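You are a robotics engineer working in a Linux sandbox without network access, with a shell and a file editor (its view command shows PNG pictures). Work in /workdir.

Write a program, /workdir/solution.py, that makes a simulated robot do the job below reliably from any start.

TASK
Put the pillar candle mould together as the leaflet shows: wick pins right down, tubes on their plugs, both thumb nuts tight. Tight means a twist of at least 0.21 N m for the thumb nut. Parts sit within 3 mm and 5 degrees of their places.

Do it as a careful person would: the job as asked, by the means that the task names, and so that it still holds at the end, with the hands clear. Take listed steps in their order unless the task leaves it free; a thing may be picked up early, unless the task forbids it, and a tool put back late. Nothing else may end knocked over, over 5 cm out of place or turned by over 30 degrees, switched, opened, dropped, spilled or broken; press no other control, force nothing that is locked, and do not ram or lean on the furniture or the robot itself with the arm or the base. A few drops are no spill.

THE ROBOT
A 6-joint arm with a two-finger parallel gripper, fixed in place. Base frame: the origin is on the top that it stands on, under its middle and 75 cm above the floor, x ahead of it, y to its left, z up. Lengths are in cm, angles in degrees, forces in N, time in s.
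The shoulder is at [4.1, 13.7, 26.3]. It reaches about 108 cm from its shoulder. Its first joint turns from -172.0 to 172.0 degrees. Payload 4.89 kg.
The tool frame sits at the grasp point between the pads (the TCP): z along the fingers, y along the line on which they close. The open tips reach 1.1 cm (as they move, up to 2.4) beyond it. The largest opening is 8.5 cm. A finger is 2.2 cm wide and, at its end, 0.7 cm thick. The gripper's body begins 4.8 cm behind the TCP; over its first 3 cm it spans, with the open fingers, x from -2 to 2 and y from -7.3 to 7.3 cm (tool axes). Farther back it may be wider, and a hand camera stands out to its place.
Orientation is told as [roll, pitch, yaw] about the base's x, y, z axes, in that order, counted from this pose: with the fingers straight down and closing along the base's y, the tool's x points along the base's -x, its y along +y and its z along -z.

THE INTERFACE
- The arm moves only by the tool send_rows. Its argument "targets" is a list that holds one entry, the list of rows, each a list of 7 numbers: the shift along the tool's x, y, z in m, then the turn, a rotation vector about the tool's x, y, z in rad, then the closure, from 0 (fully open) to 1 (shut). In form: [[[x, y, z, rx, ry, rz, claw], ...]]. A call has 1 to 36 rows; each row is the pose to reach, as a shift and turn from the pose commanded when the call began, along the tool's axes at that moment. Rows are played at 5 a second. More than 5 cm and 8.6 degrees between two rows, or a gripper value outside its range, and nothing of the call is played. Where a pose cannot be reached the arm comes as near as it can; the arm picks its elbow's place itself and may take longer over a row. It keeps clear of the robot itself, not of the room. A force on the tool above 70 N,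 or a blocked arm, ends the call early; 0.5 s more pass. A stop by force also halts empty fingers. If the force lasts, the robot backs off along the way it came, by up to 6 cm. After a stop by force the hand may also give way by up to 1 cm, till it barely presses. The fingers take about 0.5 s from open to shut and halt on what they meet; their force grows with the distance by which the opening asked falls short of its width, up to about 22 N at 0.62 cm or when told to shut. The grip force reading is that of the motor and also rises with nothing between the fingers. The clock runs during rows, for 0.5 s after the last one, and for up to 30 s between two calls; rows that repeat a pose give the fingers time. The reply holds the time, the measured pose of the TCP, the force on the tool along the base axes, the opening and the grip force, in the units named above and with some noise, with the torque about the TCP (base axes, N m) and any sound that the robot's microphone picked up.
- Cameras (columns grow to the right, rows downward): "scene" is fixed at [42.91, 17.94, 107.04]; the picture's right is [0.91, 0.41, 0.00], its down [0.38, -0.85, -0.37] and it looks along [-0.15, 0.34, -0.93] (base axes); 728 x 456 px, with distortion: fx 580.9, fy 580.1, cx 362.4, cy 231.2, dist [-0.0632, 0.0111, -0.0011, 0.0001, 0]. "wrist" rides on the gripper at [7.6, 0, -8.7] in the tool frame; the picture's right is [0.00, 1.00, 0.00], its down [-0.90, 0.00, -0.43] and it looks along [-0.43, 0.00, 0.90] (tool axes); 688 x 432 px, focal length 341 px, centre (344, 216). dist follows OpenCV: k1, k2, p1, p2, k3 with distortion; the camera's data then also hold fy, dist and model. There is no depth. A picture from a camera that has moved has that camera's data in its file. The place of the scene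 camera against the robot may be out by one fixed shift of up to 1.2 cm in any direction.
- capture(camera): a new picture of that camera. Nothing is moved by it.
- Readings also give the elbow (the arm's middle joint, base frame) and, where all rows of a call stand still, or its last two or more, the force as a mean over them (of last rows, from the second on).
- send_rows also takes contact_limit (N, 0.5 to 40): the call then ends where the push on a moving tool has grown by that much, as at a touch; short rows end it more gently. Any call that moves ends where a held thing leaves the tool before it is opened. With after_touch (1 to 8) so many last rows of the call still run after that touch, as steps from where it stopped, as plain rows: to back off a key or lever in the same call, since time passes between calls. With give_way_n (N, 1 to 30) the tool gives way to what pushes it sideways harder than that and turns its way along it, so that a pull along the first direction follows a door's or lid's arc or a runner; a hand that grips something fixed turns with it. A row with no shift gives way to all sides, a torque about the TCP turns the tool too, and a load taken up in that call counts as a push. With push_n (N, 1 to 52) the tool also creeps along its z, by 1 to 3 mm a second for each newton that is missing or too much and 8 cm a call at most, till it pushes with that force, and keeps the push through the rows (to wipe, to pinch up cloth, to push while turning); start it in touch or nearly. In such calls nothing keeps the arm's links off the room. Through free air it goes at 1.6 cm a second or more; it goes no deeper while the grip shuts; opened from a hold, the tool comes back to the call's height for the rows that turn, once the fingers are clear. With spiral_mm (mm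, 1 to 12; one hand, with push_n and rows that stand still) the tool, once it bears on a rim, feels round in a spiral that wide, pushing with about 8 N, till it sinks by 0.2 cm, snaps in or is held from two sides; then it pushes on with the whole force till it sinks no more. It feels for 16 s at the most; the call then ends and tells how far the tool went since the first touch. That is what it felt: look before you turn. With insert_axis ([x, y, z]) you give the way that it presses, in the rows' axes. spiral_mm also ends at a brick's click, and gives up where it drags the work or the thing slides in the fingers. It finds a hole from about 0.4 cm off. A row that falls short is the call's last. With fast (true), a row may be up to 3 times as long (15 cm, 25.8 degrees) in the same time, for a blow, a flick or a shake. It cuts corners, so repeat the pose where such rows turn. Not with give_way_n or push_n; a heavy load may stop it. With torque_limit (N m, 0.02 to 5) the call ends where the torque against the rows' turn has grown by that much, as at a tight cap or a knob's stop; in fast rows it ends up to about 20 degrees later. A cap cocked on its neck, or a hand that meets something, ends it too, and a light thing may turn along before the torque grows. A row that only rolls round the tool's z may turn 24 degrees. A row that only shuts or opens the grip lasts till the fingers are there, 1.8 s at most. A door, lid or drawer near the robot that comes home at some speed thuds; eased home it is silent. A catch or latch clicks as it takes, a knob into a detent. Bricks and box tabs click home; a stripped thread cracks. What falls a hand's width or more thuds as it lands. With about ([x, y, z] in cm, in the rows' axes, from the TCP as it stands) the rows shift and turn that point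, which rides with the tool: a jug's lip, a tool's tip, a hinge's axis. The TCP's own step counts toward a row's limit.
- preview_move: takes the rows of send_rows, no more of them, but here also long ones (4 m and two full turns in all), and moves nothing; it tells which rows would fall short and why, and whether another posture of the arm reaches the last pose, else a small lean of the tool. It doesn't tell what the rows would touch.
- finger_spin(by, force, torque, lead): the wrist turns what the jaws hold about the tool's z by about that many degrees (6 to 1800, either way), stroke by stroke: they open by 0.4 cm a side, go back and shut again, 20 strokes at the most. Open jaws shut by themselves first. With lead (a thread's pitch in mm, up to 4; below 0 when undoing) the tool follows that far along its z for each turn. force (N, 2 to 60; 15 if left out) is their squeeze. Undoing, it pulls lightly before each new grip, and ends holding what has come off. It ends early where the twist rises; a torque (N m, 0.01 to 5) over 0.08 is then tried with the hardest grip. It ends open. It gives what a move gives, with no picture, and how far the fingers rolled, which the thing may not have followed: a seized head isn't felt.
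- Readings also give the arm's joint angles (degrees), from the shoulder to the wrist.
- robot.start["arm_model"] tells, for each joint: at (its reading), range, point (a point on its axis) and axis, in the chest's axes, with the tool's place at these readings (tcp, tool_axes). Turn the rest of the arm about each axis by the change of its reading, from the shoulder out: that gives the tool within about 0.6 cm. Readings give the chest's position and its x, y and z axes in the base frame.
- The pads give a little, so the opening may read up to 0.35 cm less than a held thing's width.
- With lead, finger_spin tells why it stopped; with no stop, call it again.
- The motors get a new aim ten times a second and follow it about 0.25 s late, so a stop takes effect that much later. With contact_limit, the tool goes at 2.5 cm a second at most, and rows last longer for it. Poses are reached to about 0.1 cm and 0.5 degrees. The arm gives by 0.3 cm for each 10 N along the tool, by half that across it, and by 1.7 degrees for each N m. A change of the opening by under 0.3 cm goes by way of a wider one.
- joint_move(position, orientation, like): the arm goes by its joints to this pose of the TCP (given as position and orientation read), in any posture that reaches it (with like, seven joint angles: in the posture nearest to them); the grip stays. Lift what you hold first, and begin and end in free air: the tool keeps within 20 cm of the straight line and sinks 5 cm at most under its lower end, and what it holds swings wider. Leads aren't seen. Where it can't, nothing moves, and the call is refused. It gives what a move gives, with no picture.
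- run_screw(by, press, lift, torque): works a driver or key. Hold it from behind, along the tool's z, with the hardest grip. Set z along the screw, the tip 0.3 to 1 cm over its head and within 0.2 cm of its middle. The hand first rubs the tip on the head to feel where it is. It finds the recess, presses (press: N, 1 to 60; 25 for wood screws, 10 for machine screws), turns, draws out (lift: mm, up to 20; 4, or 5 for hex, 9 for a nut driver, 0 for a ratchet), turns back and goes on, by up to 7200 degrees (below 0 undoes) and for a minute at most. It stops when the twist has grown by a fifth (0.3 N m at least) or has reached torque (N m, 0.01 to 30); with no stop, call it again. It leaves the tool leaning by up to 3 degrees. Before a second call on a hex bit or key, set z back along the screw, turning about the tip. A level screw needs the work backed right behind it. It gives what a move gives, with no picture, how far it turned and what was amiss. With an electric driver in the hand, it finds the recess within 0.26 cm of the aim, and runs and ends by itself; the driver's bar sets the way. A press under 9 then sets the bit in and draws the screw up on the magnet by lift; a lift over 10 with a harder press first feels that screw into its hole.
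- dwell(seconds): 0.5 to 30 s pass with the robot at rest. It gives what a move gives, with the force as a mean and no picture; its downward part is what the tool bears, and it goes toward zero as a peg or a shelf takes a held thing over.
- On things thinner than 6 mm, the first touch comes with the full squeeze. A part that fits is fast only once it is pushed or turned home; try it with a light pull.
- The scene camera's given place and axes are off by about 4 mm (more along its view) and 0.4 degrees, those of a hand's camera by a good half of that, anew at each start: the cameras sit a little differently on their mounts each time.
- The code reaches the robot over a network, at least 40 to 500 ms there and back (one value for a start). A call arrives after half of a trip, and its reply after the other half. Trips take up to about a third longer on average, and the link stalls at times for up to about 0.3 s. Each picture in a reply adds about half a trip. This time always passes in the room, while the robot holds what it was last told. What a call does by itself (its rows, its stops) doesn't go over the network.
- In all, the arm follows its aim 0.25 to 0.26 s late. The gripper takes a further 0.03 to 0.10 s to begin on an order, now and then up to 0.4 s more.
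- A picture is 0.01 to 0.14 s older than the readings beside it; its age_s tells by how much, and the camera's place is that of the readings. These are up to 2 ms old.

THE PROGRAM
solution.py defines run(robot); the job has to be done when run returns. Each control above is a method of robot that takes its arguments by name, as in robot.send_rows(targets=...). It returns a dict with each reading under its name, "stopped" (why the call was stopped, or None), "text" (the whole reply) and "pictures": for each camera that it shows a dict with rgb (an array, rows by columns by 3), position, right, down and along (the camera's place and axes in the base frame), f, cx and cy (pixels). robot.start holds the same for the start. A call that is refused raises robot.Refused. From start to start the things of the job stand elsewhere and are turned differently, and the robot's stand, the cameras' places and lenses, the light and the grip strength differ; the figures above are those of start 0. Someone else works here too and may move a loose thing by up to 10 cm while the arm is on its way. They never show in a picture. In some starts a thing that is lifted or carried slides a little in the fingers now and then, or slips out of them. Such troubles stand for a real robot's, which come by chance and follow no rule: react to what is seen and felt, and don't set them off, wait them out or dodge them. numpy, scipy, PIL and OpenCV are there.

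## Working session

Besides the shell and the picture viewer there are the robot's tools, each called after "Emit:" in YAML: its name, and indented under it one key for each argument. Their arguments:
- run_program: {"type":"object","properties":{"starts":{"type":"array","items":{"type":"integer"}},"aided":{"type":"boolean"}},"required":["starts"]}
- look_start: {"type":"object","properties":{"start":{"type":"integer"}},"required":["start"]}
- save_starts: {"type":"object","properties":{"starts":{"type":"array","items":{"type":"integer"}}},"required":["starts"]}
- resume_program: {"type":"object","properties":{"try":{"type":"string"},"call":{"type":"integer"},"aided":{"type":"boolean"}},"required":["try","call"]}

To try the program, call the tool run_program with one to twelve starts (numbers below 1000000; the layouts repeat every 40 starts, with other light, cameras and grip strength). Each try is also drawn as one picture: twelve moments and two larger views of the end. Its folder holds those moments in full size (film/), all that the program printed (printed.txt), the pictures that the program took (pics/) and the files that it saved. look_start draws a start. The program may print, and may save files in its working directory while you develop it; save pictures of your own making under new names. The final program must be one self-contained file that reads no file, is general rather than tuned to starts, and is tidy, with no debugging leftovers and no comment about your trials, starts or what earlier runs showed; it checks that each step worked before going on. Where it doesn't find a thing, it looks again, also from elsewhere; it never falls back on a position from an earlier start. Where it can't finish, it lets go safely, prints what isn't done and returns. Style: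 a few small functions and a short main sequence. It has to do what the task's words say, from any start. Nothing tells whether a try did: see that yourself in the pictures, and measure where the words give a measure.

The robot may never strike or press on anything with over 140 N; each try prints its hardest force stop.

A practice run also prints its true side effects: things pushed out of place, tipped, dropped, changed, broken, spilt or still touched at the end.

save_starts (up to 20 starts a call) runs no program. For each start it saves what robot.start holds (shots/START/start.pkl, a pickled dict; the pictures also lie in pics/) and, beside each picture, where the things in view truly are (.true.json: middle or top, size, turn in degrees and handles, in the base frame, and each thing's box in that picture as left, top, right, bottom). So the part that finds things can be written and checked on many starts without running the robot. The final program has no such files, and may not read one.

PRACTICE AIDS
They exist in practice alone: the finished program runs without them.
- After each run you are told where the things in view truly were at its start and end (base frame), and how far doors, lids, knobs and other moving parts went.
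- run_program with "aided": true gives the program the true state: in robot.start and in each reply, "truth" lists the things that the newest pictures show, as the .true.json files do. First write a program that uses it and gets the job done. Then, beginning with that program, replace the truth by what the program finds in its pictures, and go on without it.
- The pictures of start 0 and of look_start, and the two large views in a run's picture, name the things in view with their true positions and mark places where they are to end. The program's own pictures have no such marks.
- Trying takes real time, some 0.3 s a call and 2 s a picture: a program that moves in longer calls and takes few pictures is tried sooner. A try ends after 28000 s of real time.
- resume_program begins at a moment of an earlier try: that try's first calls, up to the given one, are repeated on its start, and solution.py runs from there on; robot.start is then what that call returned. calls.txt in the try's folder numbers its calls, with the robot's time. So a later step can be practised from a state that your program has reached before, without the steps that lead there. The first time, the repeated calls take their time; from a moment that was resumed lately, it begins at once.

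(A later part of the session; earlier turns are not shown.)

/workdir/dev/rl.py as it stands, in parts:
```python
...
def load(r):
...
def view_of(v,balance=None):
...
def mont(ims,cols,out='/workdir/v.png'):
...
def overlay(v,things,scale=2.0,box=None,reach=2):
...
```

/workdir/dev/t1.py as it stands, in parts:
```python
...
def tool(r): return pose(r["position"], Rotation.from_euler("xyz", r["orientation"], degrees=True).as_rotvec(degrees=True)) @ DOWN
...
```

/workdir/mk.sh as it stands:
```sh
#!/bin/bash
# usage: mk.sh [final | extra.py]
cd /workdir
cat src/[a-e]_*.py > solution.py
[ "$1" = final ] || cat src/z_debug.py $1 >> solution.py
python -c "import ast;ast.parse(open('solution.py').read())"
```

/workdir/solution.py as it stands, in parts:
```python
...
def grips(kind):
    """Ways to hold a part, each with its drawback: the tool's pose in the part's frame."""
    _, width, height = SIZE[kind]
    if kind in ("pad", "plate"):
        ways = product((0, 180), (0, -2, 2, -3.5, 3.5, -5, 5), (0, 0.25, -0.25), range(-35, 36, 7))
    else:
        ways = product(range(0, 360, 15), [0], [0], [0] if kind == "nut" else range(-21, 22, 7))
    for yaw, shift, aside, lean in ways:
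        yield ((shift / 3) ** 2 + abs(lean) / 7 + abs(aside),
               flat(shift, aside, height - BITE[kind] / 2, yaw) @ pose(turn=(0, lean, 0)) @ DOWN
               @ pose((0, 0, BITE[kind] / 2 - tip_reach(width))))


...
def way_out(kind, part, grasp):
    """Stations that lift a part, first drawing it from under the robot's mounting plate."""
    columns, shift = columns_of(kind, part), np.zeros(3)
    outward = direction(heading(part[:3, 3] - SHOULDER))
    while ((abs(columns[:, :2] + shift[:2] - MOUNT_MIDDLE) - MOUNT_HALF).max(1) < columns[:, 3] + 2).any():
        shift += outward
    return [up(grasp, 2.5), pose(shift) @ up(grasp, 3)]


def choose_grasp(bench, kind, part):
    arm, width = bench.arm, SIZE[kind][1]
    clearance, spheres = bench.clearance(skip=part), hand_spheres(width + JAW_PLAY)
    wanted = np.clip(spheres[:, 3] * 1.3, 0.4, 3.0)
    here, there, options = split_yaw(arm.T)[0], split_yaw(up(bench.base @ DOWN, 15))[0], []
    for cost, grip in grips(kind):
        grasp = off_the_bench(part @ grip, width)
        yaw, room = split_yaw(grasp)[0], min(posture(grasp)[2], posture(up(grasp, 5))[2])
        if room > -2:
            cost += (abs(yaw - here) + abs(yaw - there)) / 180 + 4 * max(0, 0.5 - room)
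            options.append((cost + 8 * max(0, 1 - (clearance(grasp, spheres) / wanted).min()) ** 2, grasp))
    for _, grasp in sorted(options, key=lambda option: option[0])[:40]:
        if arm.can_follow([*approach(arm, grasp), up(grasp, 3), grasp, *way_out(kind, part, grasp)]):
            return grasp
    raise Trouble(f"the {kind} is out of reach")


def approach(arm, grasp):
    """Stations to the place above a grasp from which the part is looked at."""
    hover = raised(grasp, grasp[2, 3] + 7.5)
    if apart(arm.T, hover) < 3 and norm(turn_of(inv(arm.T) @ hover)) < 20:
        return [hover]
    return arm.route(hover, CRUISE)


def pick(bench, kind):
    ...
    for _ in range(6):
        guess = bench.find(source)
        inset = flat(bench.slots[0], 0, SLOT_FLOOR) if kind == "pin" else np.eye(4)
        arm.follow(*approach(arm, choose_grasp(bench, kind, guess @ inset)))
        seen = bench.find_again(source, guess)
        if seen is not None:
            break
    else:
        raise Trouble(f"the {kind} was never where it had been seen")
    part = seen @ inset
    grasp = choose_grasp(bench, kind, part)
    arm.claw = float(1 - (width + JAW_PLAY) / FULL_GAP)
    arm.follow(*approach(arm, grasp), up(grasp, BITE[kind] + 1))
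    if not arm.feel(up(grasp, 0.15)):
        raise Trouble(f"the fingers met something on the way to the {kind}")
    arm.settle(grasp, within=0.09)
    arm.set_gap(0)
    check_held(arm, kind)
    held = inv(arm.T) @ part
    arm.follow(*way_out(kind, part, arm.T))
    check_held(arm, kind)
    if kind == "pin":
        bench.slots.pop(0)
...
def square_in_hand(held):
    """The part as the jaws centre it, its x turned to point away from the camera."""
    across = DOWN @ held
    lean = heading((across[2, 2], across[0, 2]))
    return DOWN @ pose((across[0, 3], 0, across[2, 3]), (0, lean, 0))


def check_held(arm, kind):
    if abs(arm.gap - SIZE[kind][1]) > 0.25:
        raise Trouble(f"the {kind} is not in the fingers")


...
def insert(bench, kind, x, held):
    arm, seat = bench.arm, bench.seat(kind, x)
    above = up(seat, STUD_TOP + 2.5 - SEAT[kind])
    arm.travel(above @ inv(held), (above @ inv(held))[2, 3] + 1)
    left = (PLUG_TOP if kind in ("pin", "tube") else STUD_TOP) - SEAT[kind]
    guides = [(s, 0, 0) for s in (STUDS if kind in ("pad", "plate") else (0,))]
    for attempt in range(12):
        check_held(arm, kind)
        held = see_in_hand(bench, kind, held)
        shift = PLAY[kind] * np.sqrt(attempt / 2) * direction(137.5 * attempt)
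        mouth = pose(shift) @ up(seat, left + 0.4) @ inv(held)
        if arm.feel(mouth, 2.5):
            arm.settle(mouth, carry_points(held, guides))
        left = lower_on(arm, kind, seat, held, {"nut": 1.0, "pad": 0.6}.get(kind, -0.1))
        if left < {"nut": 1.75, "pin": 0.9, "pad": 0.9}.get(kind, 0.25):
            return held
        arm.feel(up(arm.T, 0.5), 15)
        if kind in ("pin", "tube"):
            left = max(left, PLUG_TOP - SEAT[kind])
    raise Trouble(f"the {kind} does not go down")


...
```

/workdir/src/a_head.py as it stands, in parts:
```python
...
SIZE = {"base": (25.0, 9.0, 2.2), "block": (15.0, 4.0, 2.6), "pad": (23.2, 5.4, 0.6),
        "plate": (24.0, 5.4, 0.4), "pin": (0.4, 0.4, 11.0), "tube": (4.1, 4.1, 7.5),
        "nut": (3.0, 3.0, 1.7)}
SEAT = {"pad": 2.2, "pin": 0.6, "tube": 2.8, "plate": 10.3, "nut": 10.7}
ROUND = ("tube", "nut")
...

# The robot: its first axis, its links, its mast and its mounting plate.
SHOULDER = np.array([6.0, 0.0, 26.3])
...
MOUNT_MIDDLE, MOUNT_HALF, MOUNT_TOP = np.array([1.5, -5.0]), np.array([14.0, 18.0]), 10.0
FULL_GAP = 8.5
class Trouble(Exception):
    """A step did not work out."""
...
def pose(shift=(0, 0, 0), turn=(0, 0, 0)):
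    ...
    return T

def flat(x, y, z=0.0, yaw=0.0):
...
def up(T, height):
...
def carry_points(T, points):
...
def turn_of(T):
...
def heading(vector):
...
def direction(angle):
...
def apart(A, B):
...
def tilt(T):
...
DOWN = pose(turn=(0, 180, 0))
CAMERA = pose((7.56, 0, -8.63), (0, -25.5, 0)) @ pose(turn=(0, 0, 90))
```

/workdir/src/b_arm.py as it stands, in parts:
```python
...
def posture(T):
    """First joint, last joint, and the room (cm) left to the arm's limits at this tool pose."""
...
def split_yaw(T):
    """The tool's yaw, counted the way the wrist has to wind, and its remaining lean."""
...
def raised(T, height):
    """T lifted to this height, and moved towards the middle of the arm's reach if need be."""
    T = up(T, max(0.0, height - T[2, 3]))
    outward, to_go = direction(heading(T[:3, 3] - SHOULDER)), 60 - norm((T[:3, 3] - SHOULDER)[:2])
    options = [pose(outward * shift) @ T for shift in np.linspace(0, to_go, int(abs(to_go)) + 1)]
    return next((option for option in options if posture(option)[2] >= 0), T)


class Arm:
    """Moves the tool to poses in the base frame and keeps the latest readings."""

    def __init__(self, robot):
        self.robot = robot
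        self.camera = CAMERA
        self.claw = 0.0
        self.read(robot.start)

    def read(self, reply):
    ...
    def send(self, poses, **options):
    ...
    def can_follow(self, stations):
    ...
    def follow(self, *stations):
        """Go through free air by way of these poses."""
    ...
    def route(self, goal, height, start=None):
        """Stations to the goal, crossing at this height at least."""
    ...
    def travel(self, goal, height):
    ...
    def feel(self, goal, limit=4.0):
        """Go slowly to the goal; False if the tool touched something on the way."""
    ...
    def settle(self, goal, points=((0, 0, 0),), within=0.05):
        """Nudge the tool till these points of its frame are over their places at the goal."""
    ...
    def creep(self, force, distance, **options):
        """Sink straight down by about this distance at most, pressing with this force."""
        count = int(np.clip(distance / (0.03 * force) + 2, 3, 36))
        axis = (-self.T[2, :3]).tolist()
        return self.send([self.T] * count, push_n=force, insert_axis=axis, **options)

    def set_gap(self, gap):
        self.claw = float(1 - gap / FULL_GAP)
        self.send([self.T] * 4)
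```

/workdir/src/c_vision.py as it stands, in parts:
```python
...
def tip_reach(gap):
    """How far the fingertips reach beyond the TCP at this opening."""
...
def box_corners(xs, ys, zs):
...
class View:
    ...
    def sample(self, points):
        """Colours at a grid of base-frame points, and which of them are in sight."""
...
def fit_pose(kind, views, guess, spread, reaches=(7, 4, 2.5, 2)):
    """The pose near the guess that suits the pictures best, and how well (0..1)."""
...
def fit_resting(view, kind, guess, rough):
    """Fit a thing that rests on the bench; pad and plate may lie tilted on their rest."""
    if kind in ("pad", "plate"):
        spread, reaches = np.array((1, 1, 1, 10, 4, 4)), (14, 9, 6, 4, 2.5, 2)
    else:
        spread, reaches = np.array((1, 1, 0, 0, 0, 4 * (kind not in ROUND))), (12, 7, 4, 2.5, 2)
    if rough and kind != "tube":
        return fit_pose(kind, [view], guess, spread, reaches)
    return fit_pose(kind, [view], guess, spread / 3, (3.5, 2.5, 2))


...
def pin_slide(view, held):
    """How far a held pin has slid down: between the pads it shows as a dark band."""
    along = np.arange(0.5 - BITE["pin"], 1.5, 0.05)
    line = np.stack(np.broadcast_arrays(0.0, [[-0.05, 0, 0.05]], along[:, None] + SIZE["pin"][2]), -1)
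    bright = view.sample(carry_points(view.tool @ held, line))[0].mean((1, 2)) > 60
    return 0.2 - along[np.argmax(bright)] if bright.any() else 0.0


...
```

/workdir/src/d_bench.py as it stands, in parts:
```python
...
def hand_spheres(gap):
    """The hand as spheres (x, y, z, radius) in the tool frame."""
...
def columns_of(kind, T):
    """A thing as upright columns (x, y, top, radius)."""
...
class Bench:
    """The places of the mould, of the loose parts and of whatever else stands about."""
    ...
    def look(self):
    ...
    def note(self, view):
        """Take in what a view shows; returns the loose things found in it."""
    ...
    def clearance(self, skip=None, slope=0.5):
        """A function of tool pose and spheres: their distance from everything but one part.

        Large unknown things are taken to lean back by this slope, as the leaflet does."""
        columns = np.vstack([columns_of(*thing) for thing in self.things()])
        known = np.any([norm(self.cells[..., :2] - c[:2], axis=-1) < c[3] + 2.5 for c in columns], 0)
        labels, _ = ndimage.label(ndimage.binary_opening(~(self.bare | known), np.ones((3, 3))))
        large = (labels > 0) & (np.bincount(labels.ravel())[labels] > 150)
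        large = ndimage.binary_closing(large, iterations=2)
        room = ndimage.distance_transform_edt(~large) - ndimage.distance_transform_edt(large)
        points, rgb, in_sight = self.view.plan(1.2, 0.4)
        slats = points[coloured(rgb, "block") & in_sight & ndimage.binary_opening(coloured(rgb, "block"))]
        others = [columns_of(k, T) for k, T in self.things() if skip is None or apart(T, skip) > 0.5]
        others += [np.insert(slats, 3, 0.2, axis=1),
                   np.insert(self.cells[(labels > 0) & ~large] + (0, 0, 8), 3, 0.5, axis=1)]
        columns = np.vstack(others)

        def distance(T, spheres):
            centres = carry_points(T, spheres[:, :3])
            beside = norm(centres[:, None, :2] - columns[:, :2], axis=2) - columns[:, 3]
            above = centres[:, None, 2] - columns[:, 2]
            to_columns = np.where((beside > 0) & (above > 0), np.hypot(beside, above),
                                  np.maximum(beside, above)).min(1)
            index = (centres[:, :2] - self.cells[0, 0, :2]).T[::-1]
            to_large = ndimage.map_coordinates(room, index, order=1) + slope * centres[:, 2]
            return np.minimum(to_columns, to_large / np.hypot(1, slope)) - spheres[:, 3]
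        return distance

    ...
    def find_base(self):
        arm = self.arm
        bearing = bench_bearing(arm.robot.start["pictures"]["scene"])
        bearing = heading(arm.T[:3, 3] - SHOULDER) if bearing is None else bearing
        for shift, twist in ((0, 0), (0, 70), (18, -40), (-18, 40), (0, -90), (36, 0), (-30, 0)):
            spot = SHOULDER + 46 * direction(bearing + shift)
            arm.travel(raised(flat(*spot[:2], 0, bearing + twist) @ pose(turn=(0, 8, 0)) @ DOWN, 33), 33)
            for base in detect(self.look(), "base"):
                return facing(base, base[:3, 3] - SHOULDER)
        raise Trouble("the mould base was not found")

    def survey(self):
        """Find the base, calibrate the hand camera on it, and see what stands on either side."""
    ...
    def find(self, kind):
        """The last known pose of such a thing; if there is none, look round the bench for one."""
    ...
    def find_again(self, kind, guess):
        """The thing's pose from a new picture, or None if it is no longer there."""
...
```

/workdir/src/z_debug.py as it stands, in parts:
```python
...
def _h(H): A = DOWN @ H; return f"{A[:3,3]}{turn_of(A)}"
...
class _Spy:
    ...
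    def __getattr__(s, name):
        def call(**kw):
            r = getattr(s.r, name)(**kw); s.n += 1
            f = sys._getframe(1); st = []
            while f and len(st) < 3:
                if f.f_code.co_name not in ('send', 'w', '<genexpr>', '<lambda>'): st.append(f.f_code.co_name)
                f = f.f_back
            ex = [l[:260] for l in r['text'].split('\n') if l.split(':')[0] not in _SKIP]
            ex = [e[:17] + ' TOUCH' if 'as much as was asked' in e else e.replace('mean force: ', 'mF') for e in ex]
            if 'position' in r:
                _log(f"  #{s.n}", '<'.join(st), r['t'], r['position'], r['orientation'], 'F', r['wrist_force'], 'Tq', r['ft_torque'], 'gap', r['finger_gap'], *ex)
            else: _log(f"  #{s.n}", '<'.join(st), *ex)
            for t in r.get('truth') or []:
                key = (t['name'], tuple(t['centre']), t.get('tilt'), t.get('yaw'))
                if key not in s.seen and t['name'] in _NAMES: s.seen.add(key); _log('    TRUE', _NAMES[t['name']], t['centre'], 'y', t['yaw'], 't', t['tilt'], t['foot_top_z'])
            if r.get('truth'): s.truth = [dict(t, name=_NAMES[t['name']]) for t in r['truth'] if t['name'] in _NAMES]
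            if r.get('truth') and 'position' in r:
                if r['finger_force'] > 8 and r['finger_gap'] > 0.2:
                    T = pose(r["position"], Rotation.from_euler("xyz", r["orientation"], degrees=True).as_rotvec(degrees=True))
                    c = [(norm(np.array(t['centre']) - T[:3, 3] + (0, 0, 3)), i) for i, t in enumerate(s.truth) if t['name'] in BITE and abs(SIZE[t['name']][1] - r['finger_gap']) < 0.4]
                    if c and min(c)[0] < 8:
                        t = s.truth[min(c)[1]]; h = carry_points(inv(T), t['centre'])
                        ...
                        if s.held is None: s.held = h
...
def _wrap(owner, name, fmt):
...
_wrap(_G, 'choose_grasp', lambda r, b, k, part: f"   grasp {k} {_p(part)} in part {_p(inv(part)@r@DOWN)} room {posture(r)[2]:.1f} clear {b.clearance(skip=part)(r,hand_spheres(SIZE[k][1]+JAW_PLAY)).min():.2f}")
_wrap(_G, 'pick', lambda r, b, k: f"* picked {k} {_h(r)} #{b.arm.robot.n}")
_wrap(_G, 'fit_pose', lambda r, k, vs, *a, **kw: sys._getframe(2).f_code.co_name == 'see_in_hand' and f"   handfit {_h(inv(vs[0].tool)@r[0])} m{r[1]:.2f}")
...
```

```bash
cd /workdir && cat > dev/t3.py <<'E'
exec(open('/workdir/dev/rl.py').read().split("if __name__")[0])
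ims=[]
for r in sys.argv[1:]:
    V=load(r); c=0
    for n,d in V.items():
        if d['by']=='see_in_hand' and d['loc']['kind']=='tube' and c<2:
            c+=1; v=view_of(d); H=d['loc']['held']
            f=[fit_pose('tube',[v],v.tool@H@flat(0,0,-s),(.05,.02,.2,0,.1,0),(4,2.5,2)) for s in np.arange(0,2.8,.3)]
            print(r,n,np.array([x[1] for x in f]))
            ims.append(overlay(v,[('tube',max(f,key=lambda x:x[1])[0])],1.4,(254,150,434,390)))
mont(ims,6)
E
python dev/t3.py 015_start{6,12,19,20,3,17}
```

```text
015_start6 105 [0.6  0.1  0.1  0.02 0.02 0.   0.   0.02 0.02 0.04]
015_start6 125 [0.65 0.15 0.1  0.   0.   0.   0.   0.02 0.02 0.02]
015_start12 101 [0.72 0.6  0.1  0.07 0.   0.   0.02 0.02 0.   0.02]
015_start12 119 [0.65 0.23 0.1  0.   0.02 0.02 0.02 0.02 0.   0.04]
015_start19 112 [0.68 0.15 0.17 0.05 0.02 0.   0.04 0.04 0.02 0.  ]
015_start19 129 [0.75 0.1  0.1  0.02 0.02 0.   0.04 0.04 0.02 0.02]
015_start20 113 [0.57 0.1  0.1  0.02 0.02 0.   0.   0.02 0.02 0.  ]
015_start20 132 [0.03 0.   0.   0.   0.05 0.09 0.06 0.5  0.5  0.5 ]
015_start3 106 [0.68 0.15 0.05 0.02 0.   0.   0.   0.04 0.   0.  ]
015_start3 124 [0.66 0.12 0.02 0.   0.   0.02 0.   0.02 0.   0.  ]
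015_start17 101 [0.75 0.71 0.02 0.   0.   0.   0.02 0.02 0.   0.05]
015_start17 119 [0.71 0.71 0.1  0.   0.   0.   0.04 0.02 0.02 0.02]
```

View /workdir/v.png

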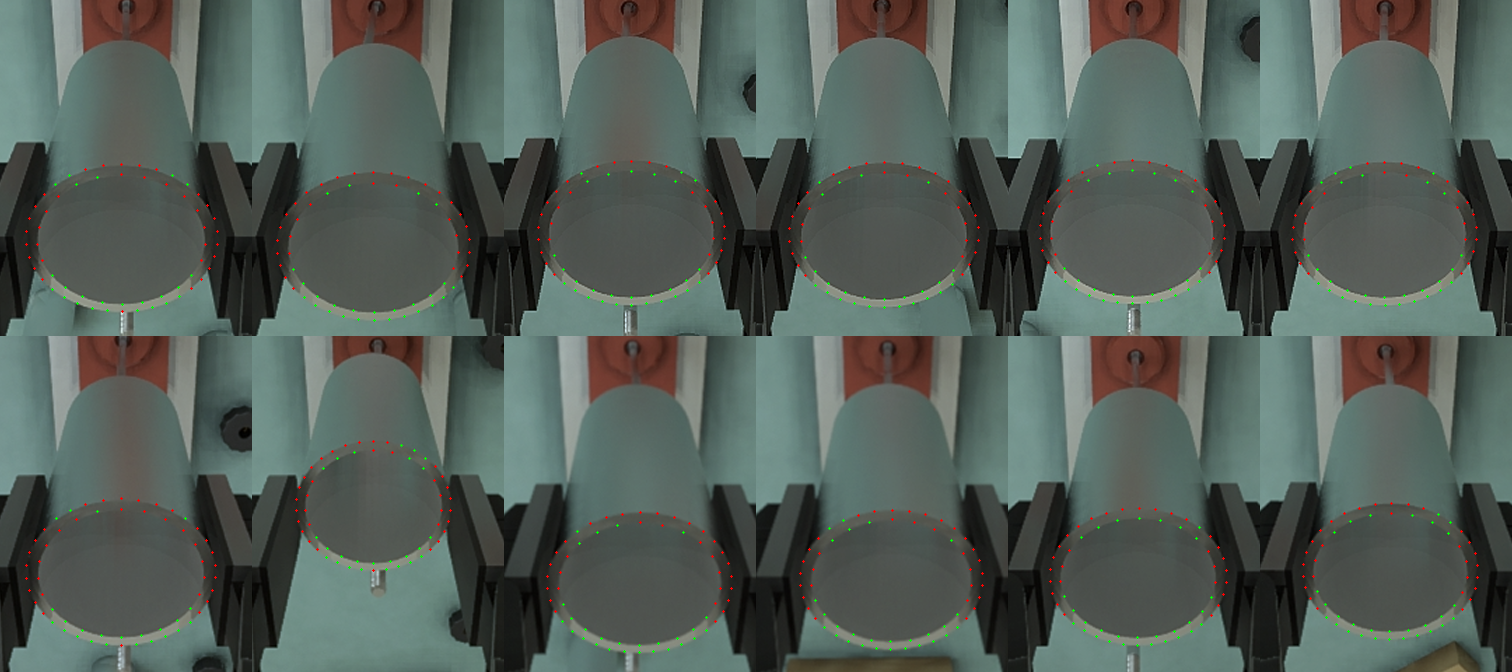

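```bash
cd /workdir && ls src dev runs | tr '\n' ' ' && sed -n 1,30p src/a_head.py && grep -n "^def \|^class \|    def " src/[b-e]*.py | cut -d: -f3 | tr -s ' ' | tr '\n' ';'
```

```text
dev: g1.py g2.py g3.py lib0.py lib1.py mont.py post.py rl.py t1.py t2.py t3.py vis0.py x_spin.py  runs: 003_start1 004_start1 005_start6 006_start6 007_start6 008_start6 009_start6 010_start6 011_start12 011_start6 012_start12 012_start6 013_start12 013_start6 014_start12 014_start19 014_start20 014_start6 015_start0 015_start12 015_start17 015_start19 015_start20 015_start3 015_start36 015_start6 016_start17  src: a_head.py b_arm.py c_vision.py d_bench.py e_job.py z_debug.py """Put the pillar candle mould together: pad, wick pins, tubes, pouring plate, thumb nuts.

Lengths are in cm and angles in degrees. Poses are 4 x 4 matrices. A part's own frame lies in
the middle of its underside, with z up and x along its length.
"""
from itertools import product

import cv2
import numpy as np
from numpy.linalg import inv, norm
from scipy import ndimage
from scipy.spatial.transform import Rotation

# The kit: length, width and height of each thing, and the height at which each part sits.
SIZE = {"base": (25.0, 9.0, 2.2), "block": (15.0, 4.0, 2.6), "pad": (23.2, 5.4, 0.6),
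        "plate": (24.0, 5.4, 0.4), "pin": (0.4, 0.4, 11.0), "tube": (4.1, 4.1, 7.5),
        "nut": (3.0, 3.0, 1.7)}
SEAT = {"pad": 2.2, "pin": 0.6, "tube": 2.8, "plate": 10.3, "nut": 10.7}
ROUND = ("tube", "nut")
PLUGS, STUDS, SLOTS = (-6.2, 0.0, 6.2), (-10.25, 10.25), (-5.0, 0.0, 5.0)
PLUG_TOP, STUD_TOP, SLOT_FLOOR = 3.5, 12.4, 0.6
PITCH_MM = 1.25

# The job: its steps, how deep the fingers take each part, and how hard it is pushed home.
STEPS = ([("pad", 0.0)] + [("pin", x) for x in PLUGS] + [("tube", x) for x in PLUGS]
         + [("plate", 0.0)] + [("nut", x) for x in STUDS])
BITE = {"pad": 1.2, "pin": 3.6, "tube": 2.8, "plate": 1.0, "nut": 1.3}
PLAY = {"pad": 0.07, "pin": 0.25, "tube": 0.12, "plate": 0.07, "nut": 0.07}
PUSH = {"pad": 2.5, "pin": 4.0, "tube": 6.0, "plate": 2.5, "nut": 4.0}
TIGHT_NM, JAW_PLAY, CRUISE = 0.3, 1.2, 17.0
def posture(T);def split_yaw(T);def glide(A, B, step=4.0, swing=7.0);def path_through(stations, **pace);def raised(T, height);class Arm; def __init__(self, robot); def read(self, reply); def rows(self, poses); def send(self, poses, **options); def can_follow(self, stations); def follow(self, *stations); def route(self, goal, height, start=None); def travel(self, goal, height); def feel(self, goal, limit=4.0); def settle(self, goal, points=((0, 0, 0),), within=0.05); def creep(self, force, distance, **options); def set_gap(self, gap);def tip_reach(gap);def box_corners(xs, ys, zs);def greenish(rgb);class View; def __init__(self, picture, tool, gap, camera, balance=None); def beside_fingers(self, gap); def pixels(self, seen); def from_base(self); def shows(self, pixels); def sample(self, points); def plan(self, height, cell);def level_grid(middle, reach, cell, height);def coloured(rgb, kind);def edge(start, end, weights);def ring(x, radius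, z, weights, count=24);def slab(kind, eye, weights, near, far);def outline(kind, eye);def find_edges(view, to_camera, samples, reach);def fit_edges(kind, views, to_camera, spread, reaches);def fit_pose(kind, views, guess, spread, reaches=(7, 4, 2.5, 2)); def placed(values);def calibrate(views, base); def unpack(values); def to_camera(values, view);def oblong_guesses(view, kind);def round_guesses(view, kind);def on_bench(view, kind, T);def fit_resting(view, kind, guess, rough);def detect(view, kind, known=());def pin_slide(view, held);def bench_bearing(picture);def hand_spheres(gap);def columns_of(kind, T);class Bench; def __init__(self, arm); def look(self); def note(self, view); def on_mould(self, T); def seat(self, kind, x); def things(self); def clearance(self, skip=None, slope=0.5); def distance(T, spheres); def look_at(self, target, distance, yaws=range(0, 360, 20), pitches=(15, 0, -15)); def find_base(self); def survey(self); def find(self, kind); def find_again(self, kind, guess); def check_base(self, view);def grips(kind);def off_the_bench(grasp, width);def way_out(kind, part, grasp);def choose_grasp(bench, kind, part);def approach(arm, grasp);def pick(bench, kind);def square_in_hand(held);def check_held(arm, kind);def see_in_hand(bench, kind, held);def lower_on(arm, kind, seat, held, depth);def insert(bench, kind, x, held);def tighten(arm);def release(arm, kind);def fit_part(bench, kind, x);def run(robot);
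```

```bash
cd /workdir && cp -r src dev/src_v1 && cat > src/e_job.py <<'E'
# ---------------------------------------------------------------- picking up

def grips(kind):
    """Ways to hold a part, each with its drawback: the tool's pose in the part's frame."""
    _, width, height = SIZE[kind]
    if kind in FLAT:
        ways = product((0, 180), (0, -2, 2, -3.5, 3.5, -5, 5), (0, 0.25, -0.25), range(-35, 36, 7))
    else:
        ways = product(range(0, 360, 15), [0], [0], [0] if kind == "nut" else range(-21, 22, 7))
    for yaw, shift, aside, lean in ways:
        touch = min(BITE[kind] / 2, 1.8)
        yield ((shift / 3) ** 2 + abs(lean) / 7 + abs(aside),
               flat(shift, aside, height - BITE[kind] + touch, yaw) @ pose(turn=(0, lean, 0)) @ DOWN
               @ pose((0, 0, touch - tip_reach(width))))


def tip_height(T, width):
    """How low the fingertips come as they close on a thing of this width."""
    tips = [box_corners((-1.1, 1.1), (-gap / 2 - 0.7, gap / 2 + 0.7), (tip_reach(gap),))
            for gap in (width, width + JAW_PLAY)]
    return carry_points(T, np.vstack(tips))[:, 2].min()


def way_out(kind, part, grasp):
    """Stations that lift a part, first drawing it from under the robot's mounting plate."""
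    columns, shift = columns_of(kind, part), np.zeros(3)
    outward = direction(heading(part[:3, 3] - SHOULDER))
    while ((abs(columns[:, :2] + shift[:2] - MOUNT_MIDDLE) - MOUNT_HALF).max(1) < columns[:, 3] + 2).any():
        shift += outward
    return [up(grasp, 2.5), pose(shift) @ up(grasp, 3)]


def approach(arm, grasp):
    """Stations to the place above a grasp from which the part is looked at."""
    hover = raised(grasp, grasp[2, 3] + 7.5)
    if apart(arm.T, hover) < 3 and norm(turn_of(inv(arm.T) @ hover)) < 20:
        return [hover]
    return arm.route(hover, CRUISE)


def choose_grasp(bench, kind, part):
    arm, width = bench.arm, SIZE[kind][1]
    awkwardness, options = bench.awkwardness(width + JAW_PLAY, skip=part), []
    for drawback, grip in grips(kind):
        grasp = part @ grip
        grasp = grasp @ pose((0, 0, max(0, TIP_GAP - tip_height(grasp, width)) / grasp[2, 2]))
        options.append((drawback + awkwardness(grasp), grasp))
    inward = pose(-0.7 * direction(heading(part[:3, 3] - SHOULDER)))
    for _, grasp in sorted(options, key=lambda option: option[0])[:60]:
        if arm.can_follow([*approach(arm, grasp), up(grasp, 3), inward @ grasp, grasp,
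                           *way_out(kind, part, grasp)]):
            return grasp
    raise Trouble(f"the {kind} is out of reach")


def locate(bench, kind):
    """Go to a loose part and look at it closely; returns its pose."""
    arm = bench.arm
    arm.claw = 0.0
    source, inset = kind, np.eye(4)
    if kind == "pin" and bench.slots:
        source, inset = "block", flat(bench.slots[0], 0, SLOT_FLOOR)
    for _ in range(4):
        guess = bench.find(source)
        arm.follow(*approach(arm, choose_grasp(bench, kind, guess @ inset)))
        seen = bench.find_again(source, guess)
        if seen is not None:
            return seen @ inset
    raise Trouble(f"the {kind} was never where it had been seen")


def pick(bench, kind, part):
    """Take hold of a part, lift it, and see that it has come along."""
    arm, width = bench.arm, SIZE[kind][1]
    grasp = choose_grasp(bench, kind, part)
    arm.claw = claw_for(width + JAW_PLAY)
    arm.follow(*approach(arm, grasp), up(grasp, BITE[kind] + 1))
    if not arm.feel(up(grasp, 0.15)):
        raise Trouble(f"the fingers met something on the way to the {kind}")
    arm.settle(grasp, within=(0.09, 0.09, np.clip(tip_height(grasp, width) - 0.08, 0.04, 0.2)))
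    arm.shut_on(width)
    arm.held = square_in_hand(inv(arm.T) @ part)
    check_held(arm, kind)
    arm.follow(*way_out(kind, part, arm.T))
    if see_in_hand(bench, kind) > BITE[kind] / 3:
        raise Trouble(f"the {kind} slid in the fingers")


def square_in_hand(held):
    """The part as the jaws centre it, its x turned to point away from the camera."""
    across = DOWN @ held
    lean = heading((across[2, 2], across[0, 2]))
    return DOWN @ pose((across[0, 3], 0, across[2, 3]), (0, lean, 0))


def holds(arm, kind):
    return arm.claw == 1 and abs(arm.gap - SIZE[kind][1]) < 0.25


def check_held(arm, kind):
    if not holds(arm, kind):
        raise Trouble(f"the {kind} is not in the fingers")


def see_in_hand(bench, kind):
    """Measure where the part sits in the fingers; returns how far it has slid."""
    arm, before = bench.arm, bench.arm.held
    check_held(arm, kind)
    arm.held = pose_in_hand(bench.look(), kind, before)
    return apart(arm.held, before)


# ---------------------------------------------------------------- fitting

def lower_on(arm, kind, seat):
    """Creep down till the part is at its seat or sticks; returns what is left to go."""
    while True:
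        before = (arm.T @ arm.held - seat)[2, 3]
        force = arm.creep(PUSH[kind], before + 0.1)["mean force"][2]
        left = (arm.T @ arm.held - seat)[2, 3]
        if before - left < 0.08 or force > 0.7 * PUSH[kind] or left < -1:
            return left


def is_over(arm, seat):
    return arm.held is not None and norm((arm.T @ arm.held - seat)[:2, 3]) < 1


def insert(bench, kind, seat, mouth):
    """Bring the held part to a seat that it begins to enter this far above."""
    arm = bench.arm
    turns = [seat @ flat(0, 0, 0, yaw) for yaw in range(0, 360, 180 if kind in FLAT else 15)]
    awkwardness = bench.awkwardness(SIZE[kind][1] + JAW_PLAY, skip=seat)
    seat = min(turns, key=lambda T: awkwardness(T @ inv(arm.held)))
    if not is_over(arm, seat):
        above = up(seat, STUD_TOP + 1 + BITE[kind] - seat[2, 3]) @ inv(arm.held)
        arm.travel(above, above[2, 3])
    left = min(mouth, (arm.T @ arm.held - seat)[2, 3])
    guides = [(x, 0, 0) for x in (STUDS if kind in FLAT else (0,))]
    for attempt in range(10):
        see_in_hand(bench, kind)
        shift = PLAY[kind] * np.sqrt(attempt / 2) * direction(137.5 * attempt)
        aim = pose(shift) @ up(seat, left + 0.4) @ inv(arm.held)
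        if arm.feel(aim, 2.5):
            arm.settle(aim, carry_points(arm.held, guides), (*[max(0.05, PLAY[kind] / 3)] * 2, 0.15))
        left = lower_on(arm, kind, seat)
        check_held(arm, kind)
        if left < SHORT[kind]:
            return left
        left = left if kind in FLAT else max(left, mouth)
        arm.feel(up(arm.T, left + 0.5 - (arm.T @ arm.held - seat)[2, 3]), 15)
        left = min(left, mouth)
    raise Trouble(f"the {kind} does not go down")


def let_go(arm, kind):
    arm.set_gap(SIZE[kind][1] + JAW_PLAY)
    arm.held = None
    arm.follow(raised(arm.T, CRUISE))
    arm.claw = 0.0


def fit_part(bench, kind, x):
    """Fetch a part and put it in its place; if it gets away or sits badly, take it up again."""
    arm, on_seat = bench.arm, False
    for _ in range(6):
        seat, home = bench.seat(kind, x), False
        try:
            part = seat if on_seat else locate(bench, kind)
            pick(bench, kind, part)
            bench.forget(kind, part)
            left = insert(bench, kind, seat, MOUTH[kind] - SEAT[kind])
            if kind == "nut":
                run_down(arm, seat, left)
            home = True
        except Trouble as trouble:
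            print(f"Trying again: {trouble}.")
            if holds(arm, kind):
                insert(bench, kind, part, 2.0)
                bench.remember(kind, part)
        on_seat = is_over(arm, seat) and (home or not on_seat)
        spot = arm.T[:3, 3] * (1, 1, 0)
        let_go(arm, kind)
        if not on_seat:
            bench.note(bench.look_at(spot, 32))
        elif bench.inspect(kind, x) and (home or kind not in ("pin", "nut")):
            bench.fitted.append((kind, x))
            return
    raise Trouble(f"the {kind} could not be fitted")


# ---------------------------------------------------------------- the thumb nuts

def over_nut(arm, seat, height):
    """The tool pose for turning a nut this far above its seat, the fingertips above the plate's rim."""
    reach = SIZE["nut"][2] - NUT_BITE + tip_reach(SIZE["nut"][1])
    return flat(*up(seat, height + reach)[:3, 3], split_yaw(arm.T)[0]) @ DOWN


def spin(arm, seat, height, by, torque):
    """Turn the nut down; returns its new height and whether the twist rose to the torque."""
    place = over_nut(arm, seat, height)
    arm.feel(place)
    arm.settle(place, within=(0.07, 0.07, 0.07))
    reply = arm.read(arm.robot.finger_spin(by=float(by), force=15, torque=torque, lead=10 * PITCH))
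    return height - reply["fingers rolled"] / 360 * PITCH, "torque asked" in (reply["stopped"] or "")


def run_down(arm, seat, height):
    """Spin a nut nearly down: tightened alone, it would tip the plate over the nearest tube."""
    arm.set_gap(SIZE["nut"][1] + JAW_PLAY)
    for _ in range(5):
        by = (height - NUT_SLACK) / PITCH * 360
        if by < 60:
            return
        height, stiff = spin(arm, seat, height, min(by, 1800), 0.1)
        if stiff:
            return


def tighten(bench, x):
    arm, seat, height = bench.arm, bench.seat("nut", x), NUT_SLACK / 2
    arm.claw = claw_for(SIZE["nut"][1] + JAW_PLAY)
    arm.travel(up(over_nut(arm, seat, height), 2), CRUISE)
    for _ in range(4):
        height, tight = spin(arm, seat, max(height, 0), 540, TIGHT_NM)
        if tight:
            break
    let_go(arm, "nut")
    if not (tight and bench.inspect("nut", x)):
        raise Trouble("a thumb nut did not come tight")


def run(robot):
    bench = Bench(Arm(robot))
    bench.survey()
    for kind, x in STEPS:
        fit_part(bench, kind, x)
    for x in (STUDS[1], STUDS[0], STUDS[1]):
        tighten(bench, x)
E
python - <<'E'
p='/workdir/src/a_head.py'; s=open(p).read()
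old=s[s.index('ROUND = '):s.index('# The robot: its first')]
s=s.replace(old,'''FLAT, ROUND = ("pad", "plate"), ("tube", "nut")
PLUGS, STUDS, SLOTS = (-6.2, 0.0, 6.2), (-10.25, 10.25), (-5.0, 0.0, 5.0)
PLUG_TOP, STUD_TOP, SLOT_FLOOR, PITCH = 3.5, 12.4, 0.6, 0.125

# The job. For each part: how deep the fingers take it, the height at which it begins to enter,
# its play there, how hard it is pushed, and how far short of its seat it may be let go.
STEPS = ([("pad", 0.0)] + [("pin", x) for x in PLUGS] + [("tube", x) for x in PLUGS]
         + [("plate", 0.0)] + [("nut", x) for x in STUDS])
BITE = {"pad": 1.2, "pin": 4.6, "tube": 3.8, "plate": 1.0, "nut": 1.4}
MOUTH = {"pad": STUD_TOP, "pin": PLUG_TOP, "tube": PLUG_TOP, "plate": STUD_TOP, "nut": STUD_TOP}
PLAY = {"pad": 0.07, "pin": 0.25, "tube": 0.12, "plate": 0.07, "nut": 0.07}
PUSH = {"pad": 2.5, "pin": 4.0, "tube": 6.0, "plate": 2.5, "nut": 4.0}
SHORT = {"pad": 0.9, "pin": 0.9, "tube": 0.25, "plate": 0.25, "nut": 1.1}
TIGHT_NM, NUT_BITE, NUT_SLACK = 0.3, 0.5, 0.15
JAW_PLAY, TIP_GAP, CRUISE = 1.2, 0.12, 17.0

''')
open(p,'w').write(s)

p='/workdir/src/b_arm.py'; s=open(p).read()
s=s.replace('''    T = up(T, max(0.0, height - T[2, 3]))
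''','''    if T[2, 3] >= height:
        return T
    T = up(T, height - T[2, 3])
''')
s=s.replace('''class Arm:''','''def claw_for(gap):
    return float(1 - gap / FULL_GAP)


class Arm:''')
s=s.replace('''        self.camera = CAMERA
        self.claw = 0.0
''','''        self.camera, self.claw, self.held = CAMERA, 0.0, None
''')
old=s[s.index('    def settle'):s.index('    def creep')]
s=s.replace(old,'''    def settle(self, goal, points=((0, 0, 0),), within=(0.05, 0.05, 0.15)):
        """Nudge the tool till these points of its frame are this near their places at the goal."""
        for slack in np.linspace(1, 2, 12):
            miss = carry_points(goal, points) - carry_points(self.T, points)
            askew = norm(turn_of(inv(self.T) @ goal))
            if norm(miss / within, axis=1).max() < slack and askew < 0.6:
                return
            twisted = askew > 0.4 or norm((miss - miss.mean(0)) / within, axis=1).max() > slack / 2
            self.send([goal if twisted else pose(miss.mean(0)) @ self.T] * 2)

''')
s=s.replace("def creep(self, force, distance, **options)","def creep(self, force, distance)").replace("insert_axis=axis, **options)","insert_axis=axis)")
old=s[s.index('    def set_gap'):]
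s=s.replace(old,'''    def set_gap(self, gap):
        self.claw = claw_for(gap)
        self.send([self.T] * 4)

    def shut_on(self, width):
        """Close the fingers gently on a thing of this width, then squeeze."""
        claws = [*np.linspace(self.claw, claw_for(width), 4)[1:].tolist(), 1.0, 1.0]
        self.claw = 1.0
        self.read(self.robot.send_rows(targets=[[[0.0] * 6 + [claw] for claw in claws]]))


''')
open(p,'w').write(s)

p='/workdir/src/c_vision.py'; s=open(p).read()
s=s.replace('kind in ("pad", "plate")','kind in FLAT')
s=s.replace('''def bench_bearing(''','''def pose_in_hand(view, kind, held):
    """The pose of a held part in the tool frame; it may have slid down since it was last seen."""
    if kind == "pin":
        slide = pin_slide(view, held)
        return held @ flat(0, 0, -slide * (abs(slide) > 0.8))
    spread = (0.05, 0.02, 0.2, 0, 0.1, 0) if kind in ROUND else (0.4, 0.08, 0.3, 1, 3, 1)
    reaches = (4, 2.5, 2) if kind in ROUND else (10, 6, 4, 2.5, 2)
    T, match = max((fit_pose(kind, [view], up(view.tool @ held, -slide), spread, reaches)
                    for slide in np.arange(0, BITE[kind], 0.25)), key=lambda fit: fit[1])
    return inv(view.tool) @ T if match > 0.35 else held


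def bench_bearing(''')
s=s.replace('''    along = np.arange(0.5 - BITE["pin"], 1.5, 0.05)
    line = np.stack(np.broadcast_arrays(0.0, [[-0.05, 0, 0.05]], along[:, None] + SIZE["pin"][2]), -1)
    bright = view.sample(carry_points(view.tool @ held, line))[0].mean((1, 2)) > 60
    return 0.2 - along[np.argmax(bright)] if bright.any() else 0.0
''','''    along = np.arange(carry_points(inv(held), (0, 0, 1.9))[2], SIZE["pin"][2] + 1, 0.05)
    line = np.stack(np.broadcast_arrays(0.0, [[-0.05, 0, 0.05]], along[:, None]), axis=-1)
    bright = view.sample(carry_points(view.tool @ held, line))[0].mean((1, 2)) > 60
    return SIZE["pin"][2] + 0.2 - along[np.argmax(bright)] if bright.any() else 0.0
''')
open(p,'w').write(s)

p='/workdir/src/d_bench.py'; s=open(p).read()
s=s.replace("if skip is None or apart(T, skip) > 0.5]","\n                  if skip is None or k in (\"base\", \"block\") or norm((T - skip)[:2, 3]) > 0.5]")
s=s.replace('''    def look_at(self''','''    def awkwardness(self, gap, skip):
        """A function that rates a tool pose by the room round the hand, the reach and the turn to it."""
        clearance, spheres = self.clearance(skip), hand_spheres(gap)
        wanted, here = np.clip(spheres[:, 3] * 1.3, 0.4, 3.0), split_yaw(self.arm.T)[0]

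        def rating(T):
            cramped = max(0, 1 - (clearance(T, spheres) / wanted).min())
            strained = max(0, 0.5 - min(posture(T)[2], posture(up(T, 5))[2]))
            return 8 * cramped ** 2 + 4 * strained + abs(split_yaw(T)[0] - here) / 120
        return rating

    def look_at(self''')
s=s.replace(", 33), 33)",", 33), 27)")
old=s[s.index('    def check_base'):]
s=s.replace(old,'''    def slot_of(self, pin):
        """The slots of the block, one or none, that lie at this pin's pose."""
        return [x for T in self.loose["block"] for x in SLOTS if apart(T @ flat(x, 0), pin) < 1.5]

    def forget(self, kind, part):
        if kind == "pin":
            self.slots = [x for x in self.slots if x not in self.slot_of(part)]
        else:
            self.loose[kind] = [T for T in self.loose[kind] if T is not part]

    def remember(self, kind, part):
        self.forget(kind, part)
        if kind == "pin":
            self.slots += self.slot_of(part)
        else:
            self.loose[kind].append(part)

    def inspect(self, kind, x):
        """Look at the mould and follow its base; tells whether this part shows in its place."""
        yaws = heading(self.base[:, 0]) + np.array([-130, -50, 50, 130])
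        view = self.look_at(self.seat("pad", x / 2)[:3, 3], 28, yaws, (15, 25))
        base, match = fit_pose("base", [view], self.base, (0.1, 0.1, 0, 0, 0, 0.5), (4, 2.5, 1.5))
        self.base = base if match > 0.35 else self.base
        if kind == "pin":
            return True
        seat = self.seat(kind, x)
        spread = (0.1, 0.1, 0.2, 0, 0, 0) if kind in ROUND else (0.1, 0.1, 0.3, 1, 1, 0.5)
        T, match = fit_pose(kind, [view], seat, spread, (4, 2.5, 2))
        return match > 0.5 and apart(T, seat) < 0.35 and tilt(T) < 2


''')
open(p,'w').write(s)

p='/workdir/src/z_debug.py'; s=open(p).read()
old=s[s.index("_wrap(_G, 'pick'"):s.index("def run(robot)")]
s=s.replace(old,'''_wrap(_G, 'pick', lambda r, b, k, *a: f"* picked {k} {_h(b.arm.held)} #{b.arm.robot.n}")
_wrap(_G, 'fit_pose', lambda r, k, vs, g, *a, **kw: sys._getframe(2).f_code.co_name == 'inspect' and f"   insp {k} {(inv(g)@r[0])[:3,3]}{turn_of(inv(g)@r[0])} m{r[1]:.2f}")
_wrap(Bench, 'inspect', lambda r, b, k, x: f"* {'ok' if r else 'BAD'} {k} #{b.arm.robot.n}")
_wrap(_G, 'see_in_hand', lambda r, b, k, *a: f"{'*' if r > 0.3 else '  '} inhand {k} {_h(b.arm.held)} d{r:.2f} #{b.arm.robot.n}")
_wrap(_G, 'lower_on', lambda r, *a: f"* left {r:.2f}")
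_wrap(_G, 'spin', lambda r, a, *x: f"* spin {a.reply['fingers rolled']:.0f} h{r[0]:.2f} {'T' if r[1] else a.reply['stopped'] or ''}")
''')
open(p,'w').write(s)
E
cat > sm <<'E'
#!/bin/bash
for d in /workdir/runs/$1*; do echo -n "== $(basename $d): "; grep "^\*\|^!!" $d/log.txt | grep -v "picked\|calib" | sed 's/; the commanded pose is now the measured one//; s/^\* left//; s/^\* ok \([a-z]*\) #[0-9]*/\1;/; s/^\* //' | cut -c1-170 | paste -sd' ' | tr -s ' '; done
E
./mk.sh
```

```text
(no output)
```

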